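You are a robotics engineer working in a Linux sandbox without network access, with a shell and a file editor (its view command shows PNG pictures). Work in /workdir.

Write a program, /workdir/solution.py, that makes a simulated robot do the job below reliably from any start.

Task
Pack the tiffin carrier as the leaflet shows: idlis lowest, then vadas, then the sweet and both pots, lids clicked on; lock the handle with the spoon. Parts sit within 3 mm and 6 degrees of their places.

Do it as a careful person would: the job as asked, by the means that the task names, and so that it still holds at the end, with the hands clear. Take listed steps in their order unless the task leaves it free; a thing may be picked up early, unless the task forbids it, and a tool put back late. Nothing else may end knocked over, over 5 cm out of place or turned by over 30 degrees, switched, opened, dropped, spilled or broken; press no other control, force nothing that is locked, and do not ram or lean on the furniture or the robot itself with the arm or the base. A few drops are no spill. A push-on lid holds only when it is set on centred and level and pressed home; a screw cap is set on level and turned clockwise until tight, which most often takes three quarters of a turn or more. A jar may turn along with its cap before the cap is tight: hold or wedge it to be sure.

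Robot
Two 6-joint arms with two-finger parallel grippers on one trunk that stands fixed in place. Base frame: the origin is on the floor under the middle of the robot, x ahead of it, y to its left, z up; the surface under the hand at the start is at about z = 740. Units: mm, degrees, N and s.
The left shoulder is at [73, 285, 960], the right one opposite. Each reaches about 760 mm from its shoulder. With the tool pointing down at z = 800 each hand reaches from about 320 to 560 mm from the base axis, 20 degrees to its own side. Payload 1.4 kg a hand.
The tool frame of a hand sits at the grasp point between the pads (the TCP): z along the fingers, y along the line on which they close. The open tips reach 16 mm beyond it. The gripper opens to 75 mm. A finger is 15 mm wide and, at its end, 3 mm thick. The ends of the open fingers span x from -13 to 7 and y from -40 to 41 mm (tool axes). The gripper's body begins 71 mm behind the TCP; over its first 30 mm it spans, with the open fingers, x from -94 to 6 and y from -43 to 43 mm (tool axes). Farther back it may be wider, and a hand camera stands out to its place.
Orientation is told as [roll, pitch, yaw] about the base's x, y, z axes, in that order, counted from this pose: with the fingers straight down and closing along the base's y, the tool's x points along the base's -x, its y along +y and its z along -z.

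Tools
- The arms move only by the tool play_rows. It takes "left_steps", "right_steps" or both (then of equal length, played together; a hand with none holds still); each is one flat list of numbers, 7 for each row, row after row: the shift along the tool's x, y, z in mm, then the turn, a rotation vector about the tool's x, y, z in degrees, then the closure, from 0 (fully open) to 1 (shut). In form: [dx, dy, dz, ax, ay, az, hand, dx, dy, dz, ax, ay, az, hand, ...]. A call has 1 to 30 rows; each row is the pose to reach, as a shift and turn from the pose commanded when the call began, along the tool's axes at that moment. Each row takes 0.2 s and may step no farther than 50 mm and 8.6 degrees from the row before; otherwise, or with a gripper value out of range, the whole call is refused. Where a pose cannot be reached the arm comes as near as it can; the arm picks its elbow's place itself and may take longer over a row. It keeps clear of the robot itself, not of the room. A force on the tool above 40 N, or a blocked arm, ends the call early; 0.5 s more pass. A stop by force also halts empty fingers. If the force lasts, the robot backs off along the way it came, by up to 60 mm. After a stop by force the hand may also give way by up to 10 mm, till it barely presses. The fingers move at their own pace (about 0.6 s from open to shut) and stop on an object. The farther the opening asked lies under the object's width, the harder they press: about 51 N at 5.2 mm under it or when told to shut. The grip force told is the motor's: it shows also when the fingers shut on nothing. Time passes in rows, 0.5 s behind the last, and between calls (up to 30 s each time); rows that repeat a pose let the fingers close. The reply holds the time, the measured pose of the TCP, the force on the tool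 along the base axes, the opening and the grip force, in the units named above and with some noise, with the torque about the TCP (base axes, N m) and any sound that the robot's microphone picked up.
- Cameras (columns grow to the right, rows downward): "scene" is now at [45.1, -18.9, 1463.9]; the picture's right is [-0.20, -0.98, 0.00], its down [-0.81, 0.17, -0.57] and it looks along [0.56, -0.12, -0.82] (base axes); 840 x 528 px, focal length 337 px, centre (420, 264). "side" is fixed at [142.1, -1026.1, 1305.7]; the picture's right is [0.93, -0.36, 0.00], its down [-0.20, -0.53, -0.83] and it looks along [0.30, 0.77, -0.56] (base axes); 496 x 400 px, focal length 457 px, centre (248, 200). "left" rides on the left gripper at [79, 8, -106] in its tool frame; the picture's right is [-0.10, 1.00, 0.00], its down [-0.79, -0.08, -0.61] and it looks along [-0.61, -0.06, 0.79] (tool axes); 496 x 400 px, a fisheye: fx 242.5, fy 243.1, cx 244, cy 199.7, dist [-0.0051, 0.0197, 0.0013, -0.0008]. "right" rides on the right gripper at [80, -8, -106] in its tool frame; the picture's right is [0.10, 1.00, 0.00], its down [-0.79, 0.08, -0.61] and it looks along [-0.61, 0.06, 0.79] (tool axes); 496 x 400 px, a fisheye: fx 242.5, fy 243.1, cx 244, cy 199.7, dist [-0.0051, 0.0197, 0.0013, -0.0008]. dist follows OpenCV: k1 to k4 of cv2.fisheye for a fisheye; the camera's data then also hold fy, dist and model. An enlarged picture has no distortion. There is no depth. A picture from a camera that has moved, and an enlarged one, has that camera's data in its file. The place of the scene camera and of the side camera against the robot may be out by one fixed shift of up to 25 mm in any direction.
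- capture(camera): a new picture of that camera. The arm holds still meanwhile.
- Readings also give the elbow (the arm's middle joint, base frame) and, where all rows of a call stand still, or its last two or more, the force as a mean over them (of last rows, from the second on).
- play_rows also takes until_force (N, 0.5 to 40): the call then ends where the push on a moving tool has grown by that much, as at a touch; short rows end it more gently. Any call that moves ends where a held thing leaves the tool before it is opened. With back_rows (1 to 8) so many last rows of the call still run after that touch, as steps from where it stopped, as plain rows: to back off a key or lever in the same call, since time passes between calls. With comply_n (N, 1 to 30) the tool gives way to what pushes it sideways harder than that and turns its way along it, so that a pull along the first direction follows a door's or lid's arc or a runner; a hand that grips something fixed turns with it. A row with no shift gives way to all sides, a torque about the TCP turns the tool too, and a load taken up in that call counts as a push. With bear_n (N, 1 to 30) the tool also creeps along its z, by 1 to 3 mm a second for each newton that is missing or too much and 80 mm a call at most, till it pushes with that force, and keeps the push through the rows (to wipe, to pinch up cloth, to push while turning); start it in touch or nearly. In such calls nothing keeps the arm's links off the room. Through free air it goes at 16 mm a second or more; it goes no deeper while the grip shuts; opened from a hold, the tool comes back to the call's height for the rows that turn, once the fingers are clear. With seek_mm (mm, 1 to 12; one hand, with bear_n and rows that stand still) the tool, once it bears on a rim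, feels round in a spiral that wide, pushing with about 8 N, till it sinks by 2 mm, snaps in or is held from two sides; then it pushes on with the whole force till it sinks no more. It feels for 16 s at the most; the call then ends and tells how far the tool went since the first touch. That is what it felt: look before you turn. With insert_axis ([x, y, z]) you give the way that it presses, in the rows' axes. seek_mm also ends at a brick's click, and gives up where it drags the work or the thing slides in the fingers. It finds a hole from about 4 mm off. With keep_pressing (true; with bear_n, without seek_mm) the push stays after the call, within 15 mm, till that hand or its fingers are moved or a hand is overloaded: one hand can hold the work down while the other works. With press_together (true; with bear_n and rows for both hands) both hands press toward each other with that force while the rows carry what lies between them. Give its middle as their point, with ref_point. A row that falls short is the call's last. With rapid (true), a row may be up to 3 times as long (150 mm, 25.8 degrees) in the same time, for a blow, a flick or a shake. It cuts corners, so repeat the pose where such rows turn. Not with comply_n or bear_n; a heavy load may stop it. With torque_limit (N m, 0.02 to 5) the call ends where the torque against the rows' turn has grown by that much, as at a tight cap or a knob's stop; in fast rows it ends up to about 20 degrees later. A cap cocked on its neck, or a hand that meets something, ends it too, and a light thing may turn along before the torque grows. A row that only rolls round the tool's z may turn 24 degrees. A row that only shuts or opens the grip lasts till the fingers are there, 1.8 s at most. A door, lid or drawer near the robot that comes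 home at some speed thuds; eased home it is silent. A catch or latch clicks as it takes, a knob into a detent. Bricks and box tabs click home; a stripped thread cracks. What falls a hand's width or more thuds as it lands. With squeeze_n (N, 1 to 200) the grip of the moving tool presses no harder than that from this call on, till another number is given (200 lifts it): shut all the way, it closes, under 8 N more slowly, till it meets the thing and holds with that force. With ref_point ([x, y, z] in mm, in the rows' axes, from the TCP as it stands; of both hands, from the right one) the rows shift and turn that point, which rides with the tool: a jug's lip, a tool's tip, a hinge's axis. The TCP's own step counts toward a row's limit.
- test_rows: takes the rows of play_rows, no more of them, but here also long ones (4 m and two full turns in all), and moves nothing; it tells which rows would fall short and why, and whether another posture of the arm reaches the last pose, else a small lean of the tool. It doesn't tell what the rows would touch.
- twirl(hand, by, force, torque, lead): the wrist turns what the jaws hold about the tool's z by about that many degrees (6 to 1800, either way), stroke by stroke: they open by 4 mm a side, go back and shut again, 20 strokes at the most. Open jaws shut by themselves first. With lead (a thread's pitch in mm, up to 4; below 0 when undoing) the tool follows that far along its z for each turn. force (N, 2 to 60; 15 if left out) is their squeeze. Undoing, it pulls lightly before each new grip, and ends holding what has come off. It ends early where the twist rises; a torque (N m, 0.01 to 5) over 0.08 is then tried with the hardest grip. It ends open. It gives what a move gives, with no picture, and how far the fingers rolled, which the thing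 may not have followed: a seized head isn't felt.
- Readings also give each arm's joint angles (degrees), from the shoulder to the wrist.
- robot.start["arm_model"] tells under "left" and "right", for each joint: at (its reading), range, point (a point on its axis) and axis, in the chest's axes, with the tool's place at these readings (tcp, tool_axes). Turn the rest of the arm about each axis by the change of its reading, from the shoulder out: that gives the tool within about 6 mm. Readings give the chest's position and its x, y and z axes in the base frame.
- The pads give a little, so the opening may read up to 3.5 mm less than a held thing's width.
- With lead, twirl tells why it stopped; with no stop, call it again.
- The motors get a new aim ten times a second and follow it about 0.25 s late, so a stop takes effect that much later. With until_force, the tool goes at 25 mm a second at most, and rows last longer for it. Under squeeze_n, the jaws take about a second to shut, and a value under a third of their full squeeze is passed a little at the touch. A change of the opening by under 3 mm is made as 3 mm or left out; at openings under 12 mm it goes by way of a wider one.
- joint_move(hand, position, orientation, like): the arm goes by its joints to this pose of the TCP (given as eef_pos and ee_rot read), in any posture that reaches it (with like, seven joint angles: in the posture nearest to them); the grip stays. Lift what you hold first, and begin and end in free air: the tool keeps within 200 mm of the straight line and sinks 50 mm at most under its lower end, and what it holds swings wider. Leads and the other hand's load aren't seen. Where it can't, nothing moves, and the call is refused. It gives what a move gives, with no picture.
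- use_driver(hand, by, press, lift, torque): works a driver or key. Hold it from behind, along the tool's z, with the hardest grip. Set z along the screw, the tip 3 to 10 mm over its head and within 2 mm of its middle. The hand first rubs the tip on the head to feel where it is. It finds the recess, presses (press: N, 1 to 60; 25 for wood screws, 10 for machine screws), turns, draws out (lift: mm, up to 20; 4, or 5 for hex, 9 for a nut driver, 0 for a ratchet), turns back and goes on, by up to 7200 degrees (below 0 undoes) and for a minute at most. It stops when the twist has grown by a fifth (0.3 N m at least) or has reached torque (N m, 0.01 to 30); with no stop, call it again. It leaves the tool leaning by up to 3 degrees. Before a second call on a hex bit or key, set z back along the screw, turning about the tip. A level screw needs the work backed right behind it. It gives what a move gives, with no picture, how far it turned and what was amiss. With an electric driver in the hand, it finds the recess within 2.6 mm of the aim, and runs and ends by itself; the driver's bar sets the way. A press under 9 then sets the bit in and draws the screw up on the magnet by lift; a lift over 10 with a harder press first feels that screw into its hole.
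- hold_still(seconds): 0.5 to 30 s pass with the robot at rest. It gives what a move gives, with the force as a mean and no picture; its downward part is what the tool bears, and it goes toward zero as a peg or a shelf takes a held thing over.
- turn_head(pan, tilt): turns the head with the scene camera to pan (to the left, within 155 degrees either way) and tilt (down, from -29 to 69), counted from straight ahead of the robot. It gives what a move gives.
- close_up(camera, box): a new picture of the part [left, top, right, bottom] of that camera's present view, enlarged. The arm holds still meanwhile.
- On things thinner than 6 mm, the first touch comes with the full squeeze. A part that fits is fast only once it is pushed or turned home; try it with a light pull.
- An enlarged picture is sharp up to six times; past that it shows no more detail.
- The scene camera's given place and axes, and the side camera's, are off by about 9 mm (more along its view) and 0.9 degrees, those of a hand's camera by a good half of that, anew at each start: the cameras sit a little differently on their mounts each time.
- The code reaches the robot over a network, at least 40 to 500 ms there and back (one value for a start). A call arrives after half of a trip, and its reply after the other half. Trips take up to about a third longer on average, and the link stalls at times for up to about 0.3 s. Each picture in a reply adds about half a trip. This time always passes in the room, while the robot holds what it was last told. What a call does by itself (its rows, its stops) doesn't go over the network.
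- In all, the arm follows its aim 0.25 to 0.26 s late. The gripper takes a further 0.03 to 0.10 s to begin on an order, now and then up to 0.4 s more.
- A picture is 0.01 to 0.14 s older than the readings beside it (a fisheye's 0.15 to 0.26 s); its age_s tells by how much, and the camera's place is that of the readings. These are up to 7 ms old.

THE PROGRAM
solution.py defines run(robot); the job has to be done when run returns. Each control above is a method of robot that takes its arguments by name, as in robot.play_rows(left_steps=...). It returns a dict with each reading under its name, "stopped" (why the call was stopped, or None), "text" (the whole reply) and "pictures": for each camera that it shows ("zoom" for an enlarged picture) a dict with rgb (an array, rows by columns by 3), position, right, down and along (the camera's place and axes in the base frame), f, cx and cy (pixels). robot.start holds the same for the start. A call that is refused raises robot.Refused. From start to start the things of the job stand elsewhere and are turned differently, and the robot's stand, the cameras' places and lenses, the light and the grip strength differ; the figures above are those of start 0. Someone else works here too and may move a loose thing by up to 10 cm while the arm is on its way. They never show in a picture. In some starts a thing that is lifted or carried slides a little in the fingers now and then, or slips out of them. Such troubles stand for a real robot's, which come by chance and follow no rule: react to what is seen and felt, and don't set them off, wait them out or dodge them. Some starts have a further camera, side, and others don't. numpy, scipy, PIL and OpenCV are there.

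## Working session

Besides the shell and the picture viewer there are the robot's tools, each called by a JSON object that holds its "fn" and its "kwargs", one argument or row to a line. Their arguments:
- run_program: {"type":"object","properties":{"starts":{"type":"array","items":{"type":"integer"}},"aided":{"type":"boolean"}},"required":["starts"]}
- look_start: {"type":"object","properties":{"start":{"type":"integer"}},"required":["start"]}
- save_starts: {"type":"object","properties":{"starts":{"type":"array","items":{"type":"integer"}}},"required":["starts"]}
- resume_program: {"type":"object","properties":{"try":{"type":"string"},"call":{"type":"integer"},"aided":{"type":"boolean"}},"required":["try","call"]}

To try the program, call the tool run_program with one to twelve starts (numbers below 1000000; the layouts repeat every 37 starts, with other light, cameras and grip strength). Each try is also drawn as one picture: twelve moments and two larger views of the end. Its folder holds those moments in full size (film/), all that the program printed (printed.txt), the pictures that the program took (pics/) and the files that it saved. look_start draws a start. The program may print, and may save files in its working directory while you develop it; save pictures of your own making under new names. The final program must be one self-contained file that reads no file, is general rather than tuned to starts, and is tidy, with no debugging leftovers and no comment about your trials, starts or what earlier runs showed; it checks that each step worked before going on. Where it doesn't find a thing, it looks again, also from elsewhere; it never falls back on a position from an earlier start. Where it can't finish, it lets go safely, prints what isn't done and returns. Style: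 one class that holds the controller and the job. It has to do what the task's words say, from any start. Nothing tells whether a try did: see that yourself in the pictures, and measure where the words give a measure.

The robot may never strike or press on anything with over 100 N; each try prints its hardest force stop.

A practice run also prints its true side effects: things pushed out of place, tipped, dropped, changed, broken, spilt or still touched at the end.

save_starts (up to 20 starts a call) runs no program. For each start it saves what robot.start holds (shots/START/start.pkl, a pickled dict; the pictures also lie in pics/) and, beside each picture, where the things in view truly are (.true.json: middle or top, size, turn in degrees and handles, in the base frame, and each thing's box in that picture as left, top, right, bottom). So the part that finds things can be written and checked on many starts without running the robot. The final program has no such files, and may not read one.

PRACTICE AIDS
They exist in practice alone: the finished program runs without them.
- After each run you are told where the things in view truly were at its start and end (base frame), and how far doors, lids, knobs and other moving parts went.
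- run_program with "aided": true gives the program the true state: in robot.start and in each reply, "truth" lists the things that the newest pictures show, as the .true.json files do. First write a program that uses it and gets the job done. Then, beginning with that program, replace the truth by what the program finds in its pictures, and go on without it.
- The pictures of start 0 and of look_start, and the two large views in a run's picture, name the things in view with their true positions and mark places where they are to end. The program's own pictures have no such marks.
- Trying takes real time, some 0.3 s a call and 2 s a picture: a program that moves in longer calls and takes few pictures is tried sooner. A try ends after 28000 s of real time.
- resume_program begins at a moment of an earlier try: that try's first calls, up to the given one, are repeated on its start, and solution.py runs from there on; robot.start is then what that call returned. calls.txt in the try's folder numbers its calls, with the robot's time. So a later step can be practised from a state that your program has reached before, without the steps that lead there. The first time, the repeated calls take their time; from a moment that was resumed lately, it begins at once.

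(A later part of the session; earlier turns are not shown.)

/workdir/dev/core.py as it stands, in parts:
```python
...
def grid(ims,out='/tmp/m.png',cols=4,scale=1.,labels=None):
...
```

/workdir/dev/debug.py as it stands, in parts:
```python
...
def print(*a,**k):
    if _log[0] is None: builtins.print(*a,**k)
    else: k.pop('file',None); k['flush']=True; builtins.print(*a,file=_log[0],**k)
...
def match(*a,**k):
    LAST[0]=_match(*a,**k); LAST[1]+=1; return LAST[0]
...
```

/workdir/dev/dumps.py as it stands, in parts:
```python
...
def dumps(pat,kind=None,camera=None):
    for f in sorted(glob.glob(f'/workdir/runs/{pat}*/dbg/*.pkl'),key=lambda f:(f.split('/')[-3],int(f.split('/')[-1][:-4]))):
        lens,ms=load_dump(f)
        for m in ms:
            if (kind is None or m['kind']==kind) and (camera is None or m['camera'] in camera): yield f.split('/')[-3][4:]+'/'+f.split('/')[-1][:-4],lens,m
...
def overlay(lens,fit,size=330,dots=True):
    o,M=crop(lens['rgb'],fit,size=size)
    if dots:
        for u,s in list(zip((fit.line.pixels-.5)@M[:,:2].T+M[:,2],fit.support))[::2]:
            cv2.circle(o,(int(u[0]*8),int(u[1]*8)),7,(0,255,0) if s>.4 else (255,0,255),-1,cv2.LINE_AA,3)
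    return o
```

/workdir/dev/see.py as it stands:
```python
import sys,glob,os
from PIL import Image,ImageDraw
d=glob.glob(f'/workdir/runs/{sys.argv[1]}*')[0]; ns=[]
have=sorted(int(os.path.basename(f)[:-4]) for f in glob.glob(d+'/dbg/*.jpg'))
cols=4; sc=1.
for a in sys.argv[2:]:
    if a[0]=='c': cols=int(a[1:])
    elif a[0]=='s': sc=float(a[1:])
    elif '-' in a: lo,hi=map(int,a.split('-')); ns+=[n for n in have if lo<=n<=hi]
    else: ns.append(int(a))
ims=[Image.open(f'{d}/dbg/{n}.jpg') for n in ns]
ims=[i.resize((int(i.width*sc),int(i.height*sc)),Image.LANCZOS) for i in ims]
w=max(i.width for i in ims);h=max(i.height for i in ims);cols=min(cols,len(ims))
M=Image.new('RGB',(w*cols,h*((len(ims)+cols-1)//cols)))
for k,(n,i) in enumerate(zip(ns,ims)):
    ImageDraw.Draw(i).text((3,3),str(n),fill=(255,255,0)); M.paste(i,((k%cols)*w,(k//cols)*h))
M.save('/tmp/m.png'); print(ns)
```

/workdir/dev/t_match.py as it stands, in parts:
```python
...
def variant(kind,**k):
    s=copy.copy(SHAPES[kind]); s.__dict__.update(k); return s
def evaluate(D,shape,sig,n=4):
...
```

```bash
cd /workdir; cat > dev/lg <<'EOF'
#!/bin/sh
# compact log: dev/lg RUNDIRPREFIX [from-step] [to-step]
for d in /workdir/runs/$1*; do echo "== $(basename $d)"; awk -v s="${2:-0}" -v e="${3:-99}" '/^STEP/{on=($2>=s && $2<=e)} on' $d/log.txt | grep -v -E '^      (~|#)|^      [a-z]+[0-9]? |^  File|^    [a-z ~^]|^Traceback|^$|TEXT stopped in|^the [a-z ]*.*: |^RuntimeError' | sed -E 's/ @ .*attempt\// @/; s/STOPPED play_rows: stopped in row ([0-9]+) \([a-z ]*\): (.{18}).*/STOP r\1 \2/; s/ frame\[-?0.0 -?0.0 93.0\]y-?0t0//; s/^ +//; s/NOTE //; s/in hand off //' | cut -c1-${W:-200}; done
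EOF
dev/lg 023_start7 3 | grep -v -E 'TAKE|taken|pushed|left the|the held'; grep -A22 '#521 taken' runs/023_start0/log.txt | cut -c1-170;  grep -A18 '#565 TAKE' runs/023_start0/log.txt | cut -c1-170
```

```text
== 023_start7
STEP 3 the tin for the idlis call 97 t 183 real 269 cpu 35
#131 seat [0.50 0.18 -0.95]
#135 tin off [-0.86 0.07 -0.72 -0.78 -1.08 -0.09]
TRUE in frame: tin[-1.4 0.4 30.0]y0t0
STEP 4 the first idli call 135 t 261 real 374 cpu 42
#175 seat [0.69 -1.23 2.76]
#180 idli off [13.69 31.76 0.08]
#180 push [-15.88 22.52 -0.00] 3.35 0.00 [42.00 12.00] 0.00
TROUBLE something is in the way of the fingers beside the idli @push_in/push
#191 RECOVER 1
TRUE in frame: tin[-1.8 1.3 30.0]y0t0 idli[-14.1 15.1 21.0]y-31t0
#217 idli off [13.81 31.63 0.35]
#217 push [-15.76 22.52 -0.00] 3.49 0.00 [42.00 12.00] 0.00
#236 push error [-0.05 1.56 0.01] [0.00 0.00 0.00]
#236 idli off [1.90 8.54 0.78]
#236 push [-6.55 5.80 -0.00] 7.65 0.00 [47.00 17.00] 0.00
#256 push error [-1.68 0.03 0.01] [-0.03 1.09 0.00]
#256 idli off [-1.26 0.41 1.08]
TRUE in frame: tin[-1.4 0.4 30.0]y0t0 idli[-28.9 -16.0 21.0]y-30t0
STEP 5 the second idli call 256 t 548 real 750 cpu 94
#287 seat [-0.36 -1.58 1.04]
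#292 idli off [-11.71 28.16 0.00]
#292 push [-23.41 1.42 0.00] 5.92 0.00 [47.00 -12.00] -8.00
#313 push error [1.57 0.70 -0.01] [-1.21 1.11 0.00]
#313 idli off [-0.26 7.81 0.95]
#313 push [-6.95 3.58 -0.00] 7.85 0.00 [47.00 -17.00] -8.00
#335 push error [0.01 -1.25 -0.01] [-0.11 1.60 -0.00]
#335 idli off [0.43 -1.28 1.27]
TRUE in frame: tin[-2.2 -0.1 30.0]y0t0 idli[23.1 -16.9 21.0]y27t0 idli[-28.9 -16.0 21.0]y-31t0
STEP 6 the third idli call 335 t 745 real 966 cpu 122
#363 seat [0.55 -0.21 5.00]
#368 idli off [1.06 4.46 0.00]
#399 seat [1.34 -1.29 2.88]
#404 idli off [0.87 1.01 0.00]
TRUE in frame: tin[-1.8 1.3 30.0]y0t0 idli[-1.2 29.0 21.0]y30t0 idli[23.5 -15.6 21.0]y27t0 idli[-28.5 -14.6 21.0]y-31t0
STEP 7 the tin for the vadas call 404 t 923 real 1197 cpu 147
#462 seat [0.58 0.69 -0.97]
#466 tin off [-1.20 0.34 -0.54 -0.62 -0.75 0.06]
TRUE in frame: tin[-1.8 1.3 30.0]y0t0 tin[-1.8 1.3 76.0]y0t0 idli[-1.2 29.0 21.0]y30t0 idli[23.5 -15.6 21.0]y27t0 idli[-28.0 -15.5 21.0]y-31t0
STEP 8 the first vada call 466 t 1051 real 1377 cpu 163
#496 seat [0.66 0.68 3.24]
TROUBLE the vada does not lie in the tin as it should @push_in/check_tin
#501 RECOVER 2
TRUE in frame: tin[-1.8 1.3 30.0]y0t0 tin[-1.8 1.3 76.0]y0t0 idli[-1.2 29.0 21.0]y30t0 idli[23.5 -15.6 21.0]y27t0 idli[-28.5 -14.6 21.0]y-31t0 vada[-15.3 13.2 66.0]y52t0
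#531 vada off [14.52 32.66 -4.73]
#531 push [-16.36 23.62 0.00] 3.49 0.00 [47.00 12.00] 8.00
TROUBLE the vada does not lie in the tin as it should @push_in/push/check_tin
#552 RECOVER 3
TRUE in frame: tin[-1.8 1.3 30.0]y0t0 tin[-2.2 -0.1 76.0]y1t0 idli[-1.2 29.0 21.0]y30t0 idli[23.5 -15.6 21.0]y27t0 idli[-28.0 -15.5 21.0]y-31t0 vada[-26.1 -6.5 66.0]y51t0
TROUBLE lost the vada @recover/recover/find_fallen/find_again
  #521 taken True in hand off [0.3 0.2 -1.9 0.2 -2.1 -0.3]
      #523 travel left to [-50 557 -84 17 24 8] miss 22.1
      ~524 l tin2 ok1 sc 0.70 sh 0.73 su 1 ch [-0.3 0.6 0.6 0.1 0.1 -0.1] pr [2.0 1.9 1.6]
      ~524 l vada1 REJ2 sc 0.31 sh 0.93 su 0 ch [1.7 0.2 -1.2 0.6 -0.3 -0.0] pr [1.1 0.2 0.8]
      #527 reach left 19.7>3.9 in 2 off [-3.2 0.7 2.0] lead [3.0 -1.3 1.4 -0.1 -0.4 0.2] F [1.7 -3.1 -0.5]
   TROUBLE something is in the way of the vada @ <module>/run/debug_run/attempt/push_in/set_in
the first vada: something is in the way of the vada
  #527 RECOVER 2
   TRUE in frame: frame[0.0 0.0 93.0]y0t0 tin[0.8 0.6 30.0]y0t0 tin[-0.6 0.8 76.0]y-0t0 idli[1.6 28.3 21.0]y28t0 idli[26.7 -17.0 21.0]y45t0 idli[-26.6 -16.4 21.0]y54t0 va
      #530 travel left to [-38 579 -161 -32 24 8] miss 3.6
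      ~531 l vada1 REJ2 sc 0.07 sh 0.43 su 1 ch [3.0 -0.9 -1.9 -2.2 -0.1 -0.9] pr [1.2 0.5 0.9]
      #532 reach left 18.8>2.0 in 1 off [-1.4 0.2 2.2] lead [2.2 -1.1 2.7 -0.4 -0.3 0.1] F [-0.5 0.4 -1.2]
      #534 gap left 61 {} -> 61.4 F 0.1
      ~536 l vada1 REJ2 sc 0.36 sh 1.00 su 0 ch [0.3 -0.6 0.5 0.0 -0.1 1.1] pr [2.4 2.2 1.6]
      #539 travel left to [70 255 50 0 16 0] miss 4.2
      ~541 s vada2 ok1 sc 0.95 sh 1.00 su 0 ch [-0.1 -0.1 0.0 0.0 -0.0 0.0] pr [8.0 8.0 0.9]
      ~542 s vada0 ok1 sc 0.95 sh 1.00 su 0 ch [-0.4 -0.2 -0.0 0.0 -0.0 0.0] pr [8.0 8.0 0.8]
      ~543 s vada1 ok1 sc 0.80 sh 1.00 su 1 ch [0.5 -0.0 -0.0 0.0 0.0 -0.1] pr [8.0 8.0 0.5]
      ~544 s tin2 ok1 sc 0.75 sh 0.90 su 2 ch [-0.6 1.0 0.3 0.1 0.0 -0.0] pr [0.9 0.9 0.5]
      ~545 s frame0 ok1 sc 0.78 sh 0.74 su 2 ch [0.3 -0.4 0.3 -0.0 -0.0 -0.0] pr [0.3 0.5 0.5]
      ~558 s vada2 ok1 sc 0.95 sh 1.00 su 0 ch [-0.1 -0.1 -0.0 0.0 -0.0 -0.0] pr [8.0 8.0 0.8]
      ~562 s pot0 ok1 sc 0.99 sh 1.00 su 0 ch [-0.4 0.3 0.0 -0.0 -0.0 0.0] pr [8.0 8.0 0.5]
      ~559 s vada1 ok1 sc 0.80 sh 1.00 su 1 ch [0.5 -0.0 -0.0 0.0 0.0 0.0] pr [8.0 8.0 0.4]
  #565 TAKE vada1 left tilt 34 side 8 room 5/6 at [522 -62 740]
      #566 gap left 64 {} -> 64.4 F 0.1
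      #569 travel left to [-38 583 -167 -42 34 8] miss 5.5
      ~570 l vada1 REJ2 sc 0.37 sh 1.00 su 1 ch [1.0 -0.9 0.9 0.1 -0.1 -0.5] pr [1.6 1.7 1.8]
      #573 travel left to [70 255 50 0 16 0] miss 4.5
      ~575 s vada2 ok1 sc 0.95 sh 1.00 su 0 ch [-0.1 -0.1 0.0 0.0 -0.0 0.0] pr [8.0 8.0 0.8]
      ~577 s vada1 ok1 sc 0.79 sh 1.00 su 1 ch [0.5 -0.0 -0.0 0.0 0.0 0.0] pr [8.0 8.0 0.4]
      ~576 s vada0 ok1 sc 0.95 sh 1.00 su 0 ch [-0.4 -0.2 -0.0 0.0 -0.0 0.0] pr [8.0 8.0 0.8]
  #577 taken False
  #577 TAKE vada1 left tilt 34 side 8 room 5/6 at [522 -62 740]
      #578 gap left 64 {} -> 64.4 F 0.1
      #581 travel left to [-38 583 -167 -42 34 8] miss 5.6
      ~582 l vada1 REJ2 sc 0.39 sh 1.00 su 1 ch [0.6 -0.7 1.0 0.1 -0.1 -0.7] pr [1.6 1.7 1.8]
      #585 travel left to [70 255 50 0 16 0] miss 4.0
      ~587 s vada2 ok1 sc 0.95 sh 1.00 su 0 ch [-0.1 -0.1 -0.0 0.0 -0.0 0.0] pr [8.0 8.0 0.8]
      ~588 s vada0 ok1 sc 0.95 sh 1.00 su 0 ch [-0.4 -0.2 -0.0 0.0 -0.0 0.0] pr [8.0 8.0 0.8]
      ~589 s vada1 ok1 sc 0.79 sh 1.00 su 1 ch [0.5 -0.0 -0.0 0.0 0.0 -0.0] pr [8.0 8.0 0.4]
  #589 taken False
  #589 TAKE vada1 left tilt 34 side 8 room 5/6 at [522 -62 740]
```

```bash
cd /workdir; dev/lg 023_start10 7 | grep -v -E 'taken|pushed|left the|the held|STOP' | cut -c1-330; dev/lg 023_start11 11 | grep -v -E 'taken|pushed|left the|the held|STOP' | sed 's/tin\[[^ ]* [^ ]* [^ ]*t0 //g' | head -50
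```

```text
== 023_start10
STEP 7 the tin for the vadas call 262 t 511 real 762 cpu 66
#262 TAKE tin2 right tilt 12 side 0 room 39/18 at [564 -340 740]
#346 seat [-0.44 -0.13 -0.45]
#350 tin off [-0.77 -0.65 -0.01 -0.39 -0.33 0.18]
TRUE in frame: tin[-1.4 0.0 30.0]y0t0 tin[-1.4 0.0 76.0]y0t0
STEP 11 the top tin call 350 t 667 real 979 cpu 79
#350 TAKE tin1 left tilt 32 side 0 room 39/19 at [555 200 740]
#401 seat [0.08 0.19 -0.01]
#405 tin off [-0.65 -0.48 -0.04 -0.19 -0.29 -0.60]
TRUE in frame: tin[-1.4 0.0 30.0]y0t0 tin[-1.4 0.0 76.0]y0t0 tin[-0.7 -0.7 122.0]y0t0
STEP 12 the sweet call 405 t 782 real 1129 cpu 88
#405 TAKE laddoo0 left tilt 44 side 0 room 18/7 at [318 -88 740]
TROUBLE the laddoo slipped out of the fingers @ take/lift_clear/glide/play/send/check_hold
#415 RECOVER 2
TRUE in frame: tin[-1.4 0.0 30.0]y0t0 tin[-1.4 0.0 76.0]y0t0 tin[-0.7 -0.7 122.0]y0t0
#442 TAKE laddoo0 left tilt 44 side 0 room 19/7 at [316 -85 740]
#475 seat [1.12 -1.35 3.57]
#479 laddoo off [1.54 3.15 0.00]
#479 TAKE laddoo0 right tilt 42 side 0 room 3/7 at [462 -103 839]
#516 seat [0.02 0.92 0.96]
#521 laddoo off [-0.65 -3.09 0.00]
#521 TAKE laddoo0 left tilt 44 side 0 room 5/7 at [458 -96 839]
#556 seat [-0.41 -1.29 1.35]
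#560 laddoo off [0.65 -0.10 0.00]
TRUE in frame: tin[-1.4 0.0 30.0]y0t0 tin[-1.4 0.0 76.0]y0t0 tin[-0.7 0.7 122.0]y-0t0 laddoo[0.3 29.0 120.0]y-36t0
STEP 13 the first pot call 560 t 1116 real 1596 cpu 129
#560 TAKE pot0 right tilt 42 side 0 room 23/9 at [361 -287 740]
#593 seat [2.04 1.66 2.36]
#597 pot off [-5.70 2.54 0.00]
#597 TAKE pot0 right tilt 40 side 0 room 5/8 at [452 -48 839]
#624 seat [1.43 0.06 1.62]
#628 pot off [0.46 2.35 0.00]
#628 TAKE pot0 right tilt 42 side 0 room 7/8 at [448 -52 839]
#656 seat [1.17 0.95 1.86]
#660 pot off [-0.49 0.33 0.00]
TRUE in frame: tin[-1.4 0.0 30.0]y0t0 tin[-1.4 0.0 76.0]y0t0 tin[-0.7 0.7 122.0]y0t0 pot[-25.3 -14.0 117.0]y-18t0 laddoo[0.3 29.0 120.0]y-36t0
STEP 14 the second pot call 660 t 1345 real 1937 cpu 152
#660 TAKE pot1 right tilt 10 side 0 room 31/5 at [457 -636 740]
#690 seat [0.38 0.08 0.92]
#694 pot off [-0.58 -0.12 0.00]
TRUE in frame: tin[-1.4 0.0 30.0]y0t0 tin[-1.4 0.0 76.0]y0t0 tin[-0.7 0.7 122.0]y0t0 pot[25.7 -14.3 117.0]y36t0 pot[-25.3 -14.0 117.0]y-18t0 laddoo[0.3 29.0 120.0]y-36t0
STEP 15 the first pot's lid call 694 t 1425 real 2035 cpu 159
#694 TAKE cap0 right tilt 38 side 0 room 15/5 at [385 -183 740]
TROUBLE the tin is not where it was @cap_pot/set_in/lower/watch
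#723 RECOVER 3
TRUE in frame: frame[0.0 0.0 95.0]y0t2 tin[0.8 0.6 32.0]y0t2 tin[-0.6 0.8 78.0]y0t2 tin[-2.0 1.0 124.0]y0t2 pot[24.8 -15.4 119.0]y36t2 pot[-25.8 -13.8 118.0]y-18t2 laddoo[-1.2 28.8 122.0]y-35t2
TROUBLE no free spot for the cap @recover/recover/empty_hand/way_to_table
#724 RECOVER 4
TRUE in frame: tin[-1.4 0.2 30.0]y0t0 tin[-1.4 0.2 76.0]y0t0 tin[-1.4 0.2 122.0]y0t0 pot[25.3 -15.2 117.0]y36t0 pot[-25.5 -14.2 117.0]y-18t0 laddoo[-0.7 28.8 120.0]y-36t0
TROUBLE no free spot for the cap @recover/recover/empty_hand/way_to_table
== 023_start11
STEP 11 the top tin call 174 t 332 real 465 cpu 51
#174 TAKE tin0 left tilt 32 side 0 room 39/19 at [578 255 740]
#242 seat [-0.16 0.03 0.80]
#246 tin off [0.21 0.24 0.57 -0.48 0.12 -0.48]
TRUE in frame: tin[0.2 1.4 122.0]y0t0
STEP 12 the sweet call 246 t 466 real 664 cpu 61
#246 TAKE laddoo0 left tilt 44 side 0 room 19/7 at [297 -246 740]
#275 seat [0.67 -0.52 3.39]
#279 laddoo off [-0.10 3.04 0.00]
#279 TAKE laddoo0 right tilt -4 side 0 room 4/7 at [442 -135 839]
#313 seat [0.83 0.33 1.09]
#318 laddoo off [-3.08 0.75 0.00]
#318 TAKE laddoo0 left tilt 42 side 0 room 4/7 at [443 -131 839]
#345 seat [0.64 -1.01 1.71]
#349 laddoo off [2.38 0.25 0.00]
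#349 TAKE laddoo0 right tilt -4 side 0 room 5/7 at [439 -135 839]
#393 seat [0.30 -1.32 2.20]
#398 laddoo off [-0.94 1.10 0.00]
TRUE in frame: laddoo[0.7 31.4 120.0]y-9t0
STEP 13 the first pot call 398 t 814 real 1049 cpu 97
#398 TAKE pot0 right tilt 40 side 0 room 16/9 at [383 -249 740]
#431 seat [1.81 2.28 4.09]
#435 pot off [-4.31 5.03 0.00]
#435 TAKE pot0 right tilt 40 side 0 room 6/8 at [426 -85 839]
TROUBLE the tin is not where it was @put_in/set_in/lower/watch
#461 RECOVER 1
TRUE in frame: pot[-22.0 -19.0 134.0]y-69t8 laddoo[-0.5 32.2 120.0]y-8t0
#492 TAKE pot0 right tilt 44 side 0 room 18/8 at [538 -15 740]
#523 seat [0.82 0.26 -0.59]
#527 pot off [-9.01 9.95 0.00]
#527 TAKE pot0 right tilt 40 side 0 room 4/8 at [435 -85 839]
#565 seat [0.88 -0.14 0.38]
#569 pot off [-6.08 11.22 0.00]
#569 TAKE pot0 right tilt 40 side 0 room 3/8 at [433 -88 839]
#601 seat [1.38 0.32 1.72]
#605 pot off [-0.35 2.72 0.00]
#605 TAKE pot0 right tilt 40 side 0 room 7/8 at [425 -87 839]
#617 TAKE pot0 right tilt 40 side 0 room 7/8 at [423 -86 839]
#643 seat [1.78 1.05 4.09]
#647 pot off [-0.15 4.10 0.00]
#647 TAKE pot0 right tilt 40 side 0 room 6/8 at [425 -87 839]
#673 seat [2.82 1.58 3.74]
#677 pot off [-1.67 4.44 0.00]
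TROUBLE the pot is not at its place @put_in
#677 RECOVER 2
TRUE in frame: pot[-26.4 -9.9 117.0]y-41t0 laddoo[-2.1 31.0 120.0]y-9t0
#703 pot off [0.57 5.63 0.00]
#703 TAKE pot0 right tilt 42 side 0 room 6/8 at [426 -89 839]
#733 seat [1.73 0.89 4.02]
```

```bash
cd /workdir; cat src/d_match.py; python dev/see.py 023_start0 524 536 570 520 s0.9 c4
```

```text
# ---------------------------------------------------------------- matching outlines to pictures

def smoothed(picture):
    return dict(picture, image=cv2.GaussianBlur(picture["rgb"].astype(np.float32), (0, 0), 0.8))


def outline_points(shape, eye, count):
    """Points on a shape's outline as seen from eye: places, tangents, outward ways, tones, weights."""
    edges = shape.edges
    facing = (unit(eye - edges[:, :3]) * edges[:, 9:12]).sum(1)
    rows = [edges[(facing > 0.1) | ~edges[:, 9:12].any(1)]]
    for corners, tone, weight in shape.bodies:
        rays = corners - eye
        sight = unit(rays.mean(0))
        across = unit(np.cross(sight, (0.3, 0.5, 0.1)))
        flat = np.c_[rays @ across, rays @ np.cross(sight, across)] / np.maximum(rays @ sight, 1)[:, None]
        ring = corners[cv2.convexHull((flat * 1000).astype(np.float32), returnPoints=False)[:, 0]]
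        ends = np.roll(ring, -1, axis=0)
        outward = unit(np.cross(ends - ring, ring - eye))
        outward *= np.sign(((ring - corners.mean(0)) * outward).sum(1))[:, None]
        rows.append(np.c_[ring, ends, outward, np.tile(np.r_[0, 0, 0, tone, weight], (len(ring), 1))])
    rows = np.vstack(rows)
    if not len(rows):
        rows = edges
    ways = rows[:, 3:6] - rows[:, :3]
    lengths = np.linalg.norm(np.cross(ways, unit(rows[:, :3] - eye)), axis=1) * rows[:, 15] + 1e-6
    total = np.cumsum(lengths)
    at = (np.arange(count) + 0.5) / count * total[-1]
    i = np.searchsorted(total, at)
    share = 1 - (total[i] - at) / lengths[i]
    return np.c_[rows[i, :3] + share[:, None] * ways[i], unit(ways[i]), rows[i, 6:9], rows[i, 12:]]


def hides(solids, points):
    """Which of the solids (an array of half-space sets) stands before which point, all in a camera's axes."""
    solids = np.reshape(solids, (-1, PLANES, 4)).astype(np.float32)
    slope = (solids[..., :3].reshape(-1, 3) @ points.T.astype(np.float32)).reshape(-1, PLANES, len(points)) + 1e-6
    cut = -solids[..., 3:] / slope
    enters, leaves = np.where(slope < 0, cut, 0).max(1), np.where(slope > 0, cut, 1).min(1)
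    return np.minimum(leaves, 1 - 3 / np.linalg.norm(points, axis=1)) > enters


def outline_in_view(lens, shape, T, solids, count):
    """The visible outline of a shape at pose T in the camera's axes; solids are in these axes too."""
    rows = outline_points(shape, inverse(T)[:3, 3], count)
    points = moved(T, rows[:, :3])
    pixels = project(lens, points)
    height, width = lens["rgb"].shape[:2]
    seen = (pixels > 3).all(1) & (pixels < (width - 3, height - 3)).all(1) & (points[:, 2] > 15)
    if lens.get("model") == "fisheye":
        seen &= np.hypot(pixels[:, 0] - lens["cx"], pixels[:, 1] - lens["cy"]) < 1.08 * lens["f"]
    seen &= ~hides(solids, points).any(0)
    rows, points, pixels = rows[seen], points[seen], pixels[seen]
    slopes = np.stack([project(lens, points + 0.01 * axis) - pixels for axis in T[:3, :3].T], 2) * 100
    tangents = unit(np.einsum("nij,nj->ni", slopes, rows[:, 3:6]))
    normals = tangents[:, ::-1] * [1, -1]
    normals *= np.where(np.einsum("ni,nij,nj->n", normals, slopes, rows[:, 6:9]) < 0, -1, 1)[:, None]
    motion = np.concatenate([slopes, np.cross(rows[:, None, :3], slopes) * DEG], 2)
    return SimpleNamespace(points=rows[:, :3], pixels=pixels, normals=normals, tangents=tangents,
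                           tones=rows[:, 9:12], off_tone=shape.off_tone, motion=motion, share=len(rows) / count,
                           jacobian=np.einsum("ni,nij->nj", normals, motion),
                           scale=lens["f"] / np.linalg.norm(points, axis=1).mean() if len(rows) else 1.0)


def contrasts(fall, line, pick=slice(None)):
    """How much the colour falls off (fall is (n, m, 3)) as expected and in any way, each with its worth."""
    tones = line.tones[pick]
    return ((np.einsum("nmc,nc->nm", fall, tones), 1.0),
            (0.5 * np.linalg.norm(fall, axis=2), np.where(tones.any(1), line.off_tone, 1.0)[:, None]))


def edge_candidates(image, line, reach, keep=4):
    """For each outline point the best edges along its normal: their offsets and strengths."""
    offsets = np.arange(-reach - 2, reach + 3.0)
    rays = line.pixels[:, None] + offsets[None, :, None] * line.normals[:, None]
    profile = sum(sample(image, rays + k * line.tangents[:, None]) for k in (-1.5, 0, 1.5)) / 3
    strength, fine = 0, 0
    for g, worth in contrasts(-np.gradient(profile, axis=1), line):
        before, here, after = g[:, 1:-3], g[:, 2:-2], g[:, 3:-1]
        peak = worth * ((here >= before) & (here > after) & (here > 0.8)) * here ** 2 / (here ** 2 + 12.0)
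        shift = 0.5 * (after - before) / np.maximum(2 * here - before - after, 1e-6)
        strength, fine = np.maximum(peak, strength), np.where(peak > strength, offsets[2:-2] + shift, fine)
    best = np.argsort(-strength * (1.5 - np.abs(fine) / (reach + 1)), axis=1)[:, :keep]
    return np.take_along_axis(fine, best, 1), np.take_along_axis(strength, best, 1)


def likely_shifts(image, line, spread, keep):
    """Shifts of the whole outline in the picture, within three sigmas, where it fits best."""
    reach = 3 * np.sqrt(np.linalg.eigvalsh(spread)[-1])
    step = max(1.5, reach / 16)
    steps = np.arange(-np.ceil(reach / step), np.ceil(reach / step) + 1) * step
    shifts = np.stack(np.meshgrid(steps, steps), 2).reshape(-1, 2)
    smooth = cv2.GaussianBlur(image, (0, 0), 0.4 * step)
    pick = slice(None, None, max(1, len(line.pixels) // 90))
    at, across = line.pixels[pick, None] + shifts, 0.6 * step * line.normals[pick, None]
    fall = sample(smooth, at - across) - sample(smooth, at + across)
    score = np.max([worth * g / (np.abs(g) + 12) for g, worth in contrasts(fall, line, pick)], axis=0).mean(0)
    score -= 0.006 * np.einsum("ni,ij,nj->n", shifts, np.linalg.inv(spread), shifts)
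    grid = score.reshape(len(steps), -1)
    peaks = np.flatnonzero(grid == ndimage.maximum_filter(grid, 3))
    peaks = peaks[np.argsort(-score[peaks])][:keep]
    return shifts[peaks], step


def refine(lens, shape, T, prior, solids, change, width, count):
    """Fits a small change of the pose T to the edges, from a first guess that is good to width pixels.

    A seventh unknown lets the whole outline grow a little, as glare and shade make it do.
    """
    stiffness = np.linalg.inv(np.pad(prior, (0, 1)) + np.diag([0] * 6 + [shape.growth ** 2]))
    change = np.r_[change, 0]
    for stage in range(3):
        line = outline_in_view(lens, shape, T @ from_vector(change), solids, count)
        if len(line.pixels) < 12:
            return None
        finest = max(0.7, 0.22 * line.scale)
        width = max(width, finest)
        offsets, strengths = edge_candidates(lens["image"], line, int(2.5 * width + 3))
        noise = (0.4 + 0.16 * line.scale) ** 2 * max(1, len(offsets) / 16)
        start, J = change * ([1] * 6 + [0]), np.c_[line.jacobian, np.full(len(offsets), line.scale)]
        for sigma in np.geomspace(width, finest if stage == 2 else max(finest, width / 2.5), 7):
            misses = offsets - (J @ (change - start))[:, None]
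            odds = strengths * np.exp(-0.5 * (misses / sigma) ** 2)
            shares = odds / (odds.sum(1, keepdims=True) + 0.15)
            H = (J.T * shares.sum(1)) @ J / noise
            change = change + np.linalg.solve(H + stiffness, J.T @ (shares * misses).sum(1) / noise - stiffness @ change)
        width = sigma
    support = (strengths * np.exp(-0.5 * (misses / (1.5 * finest)) ** 2)).max(1)
    return SimpleNamespace(change=change[:6], score=support.mean(), line=line, support=support,
                           information=H[:6, :6] - np.outer(H[6, :6], H[6, :6]) / (H[6, 6] + stiffness[6, 6]),
                           surprise=change @ stiffness @ change)


def glance(lens, shape, T):
    """How well a shape fits just as it is posed."""
    line = outline_in_view(lens, shape, T, (), 220)
    if len(line.pixels) < 12:
        return 0.0
    offsets, strengths = edge_candidates(lens["image"], line, int(3 * line.scale) + 2)
    return (strengths * np.exp(-0.5 * (offsets / (0.5 + line.scale)) ** 2)).max(1).mean()


def match(lens, shape, T, prior, solids, count=220):
    """The best fit of a shape near the pose T (camera's axes), given that pose's covariance."""
    if len(solids):
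        outline = moved(T, outline_points(shape, inverse(T)[:3, 3], 60)[:, :3])
        solids = solids[hides(solids - [0, 0, 0, 6], outline).any(1)]
    line = outline_in_view(lens, shape, T, solids, count)
    if len(line.pixels) < 12:
        return None
    motion = line.motion.mean(0)
    spread = motion @ prior @ motion.T + 0.5 * np.eye(2)
    gain = prior @ motion.T @ np.linalg.inv(spread)
    rest = np.einsum("ni,ij,nj->n", line.jacobian, prior - gain @ motion @ prior, line.jacobian)
    shifts, step = likely_shifts(lens["image"], line, spread, 3)
    width = min(np.sqrt(rest.mean() + 0.5 * step ** 2), 14)
    fits = [refine(lens, shape, T, prior, solids, gain @ shift, width, count) for shift in shifts]
    return max(filter(None, fits), key=lambda fit: fit.score - 0.006 * fit.surprise, default=None)Traceback (most recent call last):
  File "/workdir/dev/see.py", line 11, in <module>
    ims=[Image.open(f'{d}/dbg/{n}.jpg') for n in ns]
         ~~~~~~~~~~^^^^^^^^^^^^^^^^^^^^
    fp = builtins.open(filename, "rb")
FileNotFoundError: [Errno 2] No such file or directory: '/workdir/runs/023_start0/dbg/520.jpg'
```

View /tmp/m.png

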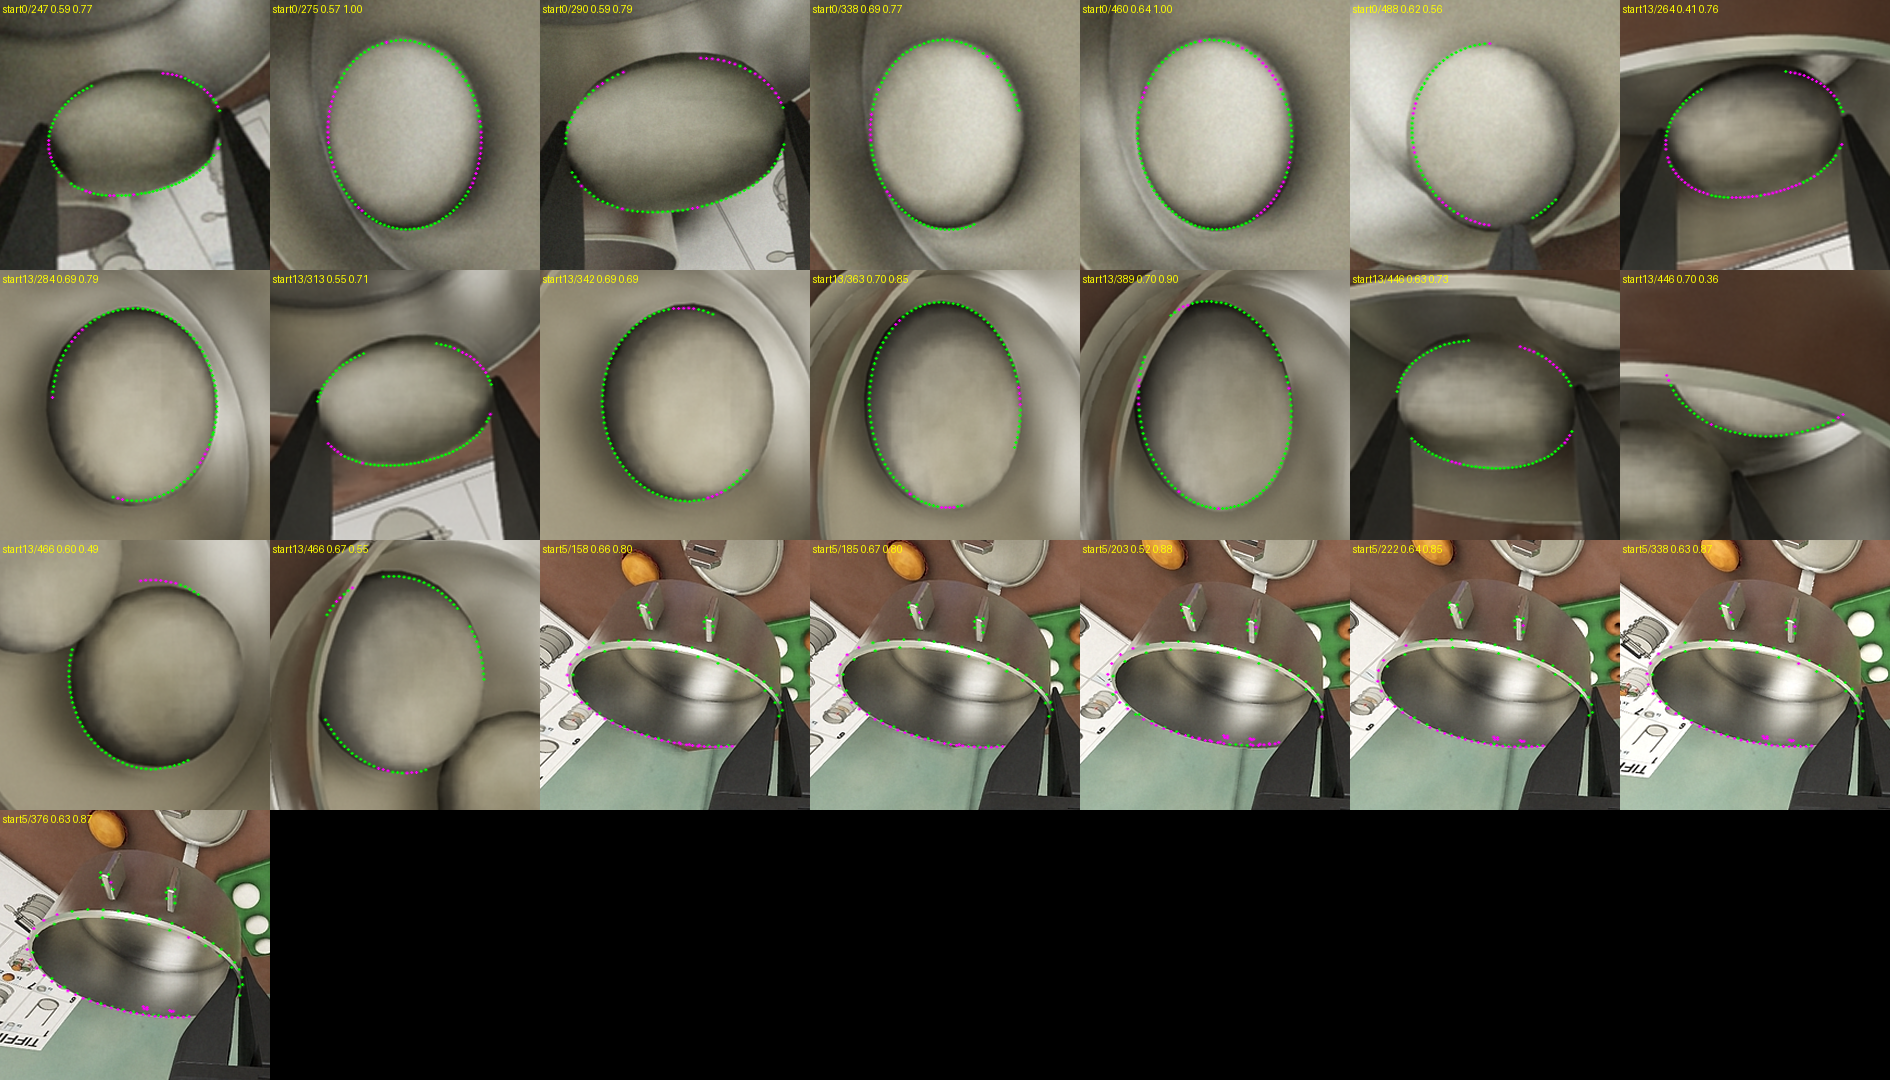

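```bash
cd /workdir; cat dev/dumps.py dev/t_match.py dev/see.py; python dev/see.py 023_start0 524 536 570 s0.7 c3; cp /tmp/m.png /tmp/m1.png; grep -E '~(50[01]|49[0-9]) ' runs/023_start7/log.txt | cut -c1-120
```

```text
exec(open('/workdir/dev/core.py').read())
def load_dump(f):
    out=[]
    with open(f,'rb') as fh:
        lens=pickle.load(fh); lens['rgb']=cv2.imdecode(lens.pop('png'),1)
        while True:
            try: out.append(pickle.load(fh))
            except EOFError: break
    return smoothed(lens),out
def dumps(pat,kind=None,camera=None):
    for f in sorted(glob.glob(f'/workdir/runs/{pat}*/dbg/*.pkl'),key=lambda f:(f.split('/')[-3],int(f.split('/')[-1][:-4]))):
        lens,ms=load_dump(f)
        for m in ms:
            if (kind is None or m['kind']==kind) and (camera is None or m['camera'] in camera): yield f.split('/')[-3][4:]+'/'+f.split('/')[-1][:-4],lens,m
def crop(im,fit,pad=25,size=330):
    lo=np.maximum(fit.line.pixels.min(0)-pad,0); hi=fit.line.pixels.max(0)+pad; c=(lo+hi)/2; h=max((hi-lo).max()/2,40)
    M=np.array([[size/2/h,0,size/2-c[0]*size/2/h],[0,size/2/h,size/2-c[1]*size/2/h]])
    o=cv2.warpAffine(im,M,(size,size),flags=cv2.INTER_CUBIC)
    return o,M
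def overlay(lens,fit,size=330,dots=True):
    o,M=crop(lens['rgb'],fit,size=size)
    if dots:
        for u,s in list(zip((fit.line.pixels-.5)@M[:,:2].T+M[:,2],fit.support))[::2]:
            cv2.circle(o,(int(u[0]*8),int(u[1]*8)),7,(0,255,0) if s>.4 else (255,0,255),-1,cv2.LINE_AA,3)
    return o
exec(open('/workdir/dev/dumps.py').read())
import copy
def variant(kind,**k):
    s=copy.copy(SHAPES[kind]); s.__dict__.update(k); return s
def evaluate(D,shape,sig,n=4):
    rng=np.random.default_rng(0); out=[]
    for name,lens,m in D:
        r=[];sc=[]
        for i in range(n):
            T=m['after']@from_vector(rng.normal(size=6)*sig); f=match(lens,shape,T,np.diag(np.square(sig))*1.5,m['screens'])
            if f is None: continue
            P=T@from_vector(f.change); c=moved(P,[0,0,shape.height*.7]); u=unit(m['after'][:3,3]); a=unit(np.cross(u,[0,1,0])); r.append(np.r_[np.array([c@a,c@np.cross(u,a)])*np.linalg.norm(m['after'][:3,3])/np.linalg.norm(c),c@u,to_vector(inverse(m['after'])@P)[5]]); sc.append(f.score)
        if len(r)>2: out.append(np.r_[np.mean(sc),np.linalg.norm(np.std(r,0)[:2]),np.std(r,0)[2:]])
    o=np.array(out); return 'n %d score %s lateral %s depth %s yaw %s'%(len(o),*[np.percentile(o[:,i],p) for i,p in enumerate(((10,50),(50,90),(50,90),(50,90)))])
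import sys,glob,os
from PIL import Image,ImageDraw
d=glob.glob(f'/workdir/runs/{sys.argv[1]}*')[0]; ns=[]
have=sorted(int(os.path.basename(f)[:-4]) for f in glob.glob(d+'/dbg/*.jpg'))
cols=4; sc=1.
for a in sys.argv[2:]:
    if a[0]=='c': cols=int(a[1:])
    elif a[0]=='s': sc=float(a[1:])
    elif '-' in a: lo,hi=map(int,a.split('-')); ns+=[n for n in have if lo<=n<=hi]
    else: ns.append(int(a))
ims=[Image.open(f'{d}/dbg/{n}.jpg') for n in ns]
ims=[i.resize((int(i.width*sc),int(i.height*sc)),Image.LANCZOS) for i in ims]
w=max(i.width for i in ims);h=max(i.height for i in ims);cols=min(cols,len(ims))
M=Image.new('RGB',(w*cols,h*((len(ims)+cols-1)//cols)))
for k,(n,i) in enumerate(zip(ns,ims)):
    ImageDraw.Draw(i).text((3,3),str(n),fill=(255,255,0)); M.paste(i,((k%cols)*w,(k//cols)*h))
M.save('/tmp/m.png'); print(ns)
[524, 536, 570]
      ~490 l tin2 ok1 sc 0.71 sh 0.72 su 0 ch [0.0 0.1 0.1 -0.0 0.0 0.0] pr [1.1 1.1 1.2]
      ~490 l vada1 REJ2 sc 0.31 sh 0.66 su 2 ch [4.9 0.2 -2.5 -0.0 -1.7 0.9] pr [1.7 1.0 1.2]
      ~501 l tin2 ok1 sc 0.64 sh 0.94 su 1 ch [1.5 -0.9 0.1 -0.0 -0.1 -0.4] pr [2.4 2.0 1.7]
      ~501 l vada1 REJ2 sc 0.31 sh 0.91 su 2 ch [2.5 -1.9 -0.1 -0.0 0.0 0.5] pr [2.5 2.2 0.5]
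```

View /tmp/m1.png

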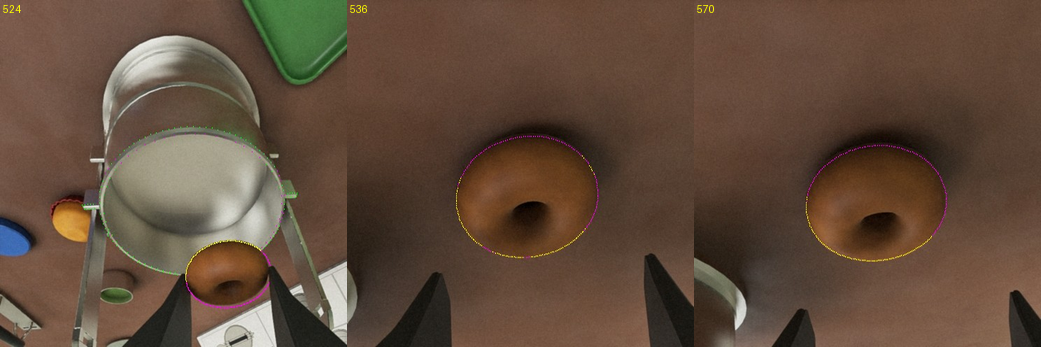

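```bash
cd /workdir; cat > /tmp/t.py <<'EOF'
exec(open('/workdir/dev/t_match.py').read())
D=list(dumps('023','vada','leftright')); print(len(D))
D=D[::2]
body=SHAPES['vada'].bodies[0][0]
for tone,off in (((0.8,-.5,-.3),0),((.3,-.3,-.9),0),((.5,-.3,-.8),0),((.2,0,-.8),0.),((.3,-.3,-.9),.5)):
    print(tone,off,evaluate(D,variant('vada',bodies=[(body,np.array(tone),1)],off_tone=off),[1.5,1.5,1,1,1,1],3),flush=True)
for kind in ('pot','laddoo','cap'):
    D=list(dumps('023',kind,'leftright')); print(kind,len(D),sum(m['ok'] for _,_,m in D), evaluate(D[::3],SHAPES[kind],[1.5,1.5,1,1,1,1],3))
ims=[];lab=[]
for kind,pat,step in (('pot','023_start11',7),('laddoo','023_start10',4),('cap','023_start10',2)):
    D=[d for d in dumps(pat,kind,'leftright') if int(d[0].split('/')[1])>240][::step][:12 if kind=='pot' else 6]
    for name,lens,m in D:
        f=match(lens,SHAPES[kind],m['after'],np.eye(6)*.3,m['screens'])
        if f: ims.append(overlay(lens,f,240)); lab.append(f"{name[5:]} {f.score:.2f} {m['ok']}")
grid(ims,cols=6,labels=lab)
EOF
python /tmp/t.py
```

```text
81
(0.8, -0.5, -0.3) 0 n 41 score [0.31 0.89] lateral [0.1  0.36] depth [0.63 1.3 ] yaw [0.57 1.11]
(0.3, -0.3, -0.9) 0 n 41 score [0.41 0.66] lateral [0.09 0.27] depth [0.64 1.16] yaw [0.58 1.11]
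(0.5, -0.3, -0.8) 0 n 41 score [0.4 0.8] lateral [0.06 0.13] depth [0.64 1.16] yaw [0.56 1.11]
(0.2, 0, -0.8) 0.0 n 41 score [0.32 0.59] lateral [0.08 0.24] depth [0.64 1.21] yaw [0.57 1.11]
(0.3, -0.3, -0.9) 0.5 n 41 score [0.42 0.7 ] lateral [0.11 0.24] depth [0.64 1.18] yaw [0.57 1.1 ]
pot 155 112 n 52 score [0.16 0.76] lateral [0.12 2.44] depth [0.6  1.34] yaw [0.57 1.15]
laddoo 137 98 n 46 score [0.28 0.62] lateral [0.12 0.48] depth [0.75 1.39] yaw [0.59 1.16]
cap 22 22 n 8 score [0.81 0.86] lateral [0.12 0.17] depth [0.65 0.99] yaw [0.47 0.91]
```

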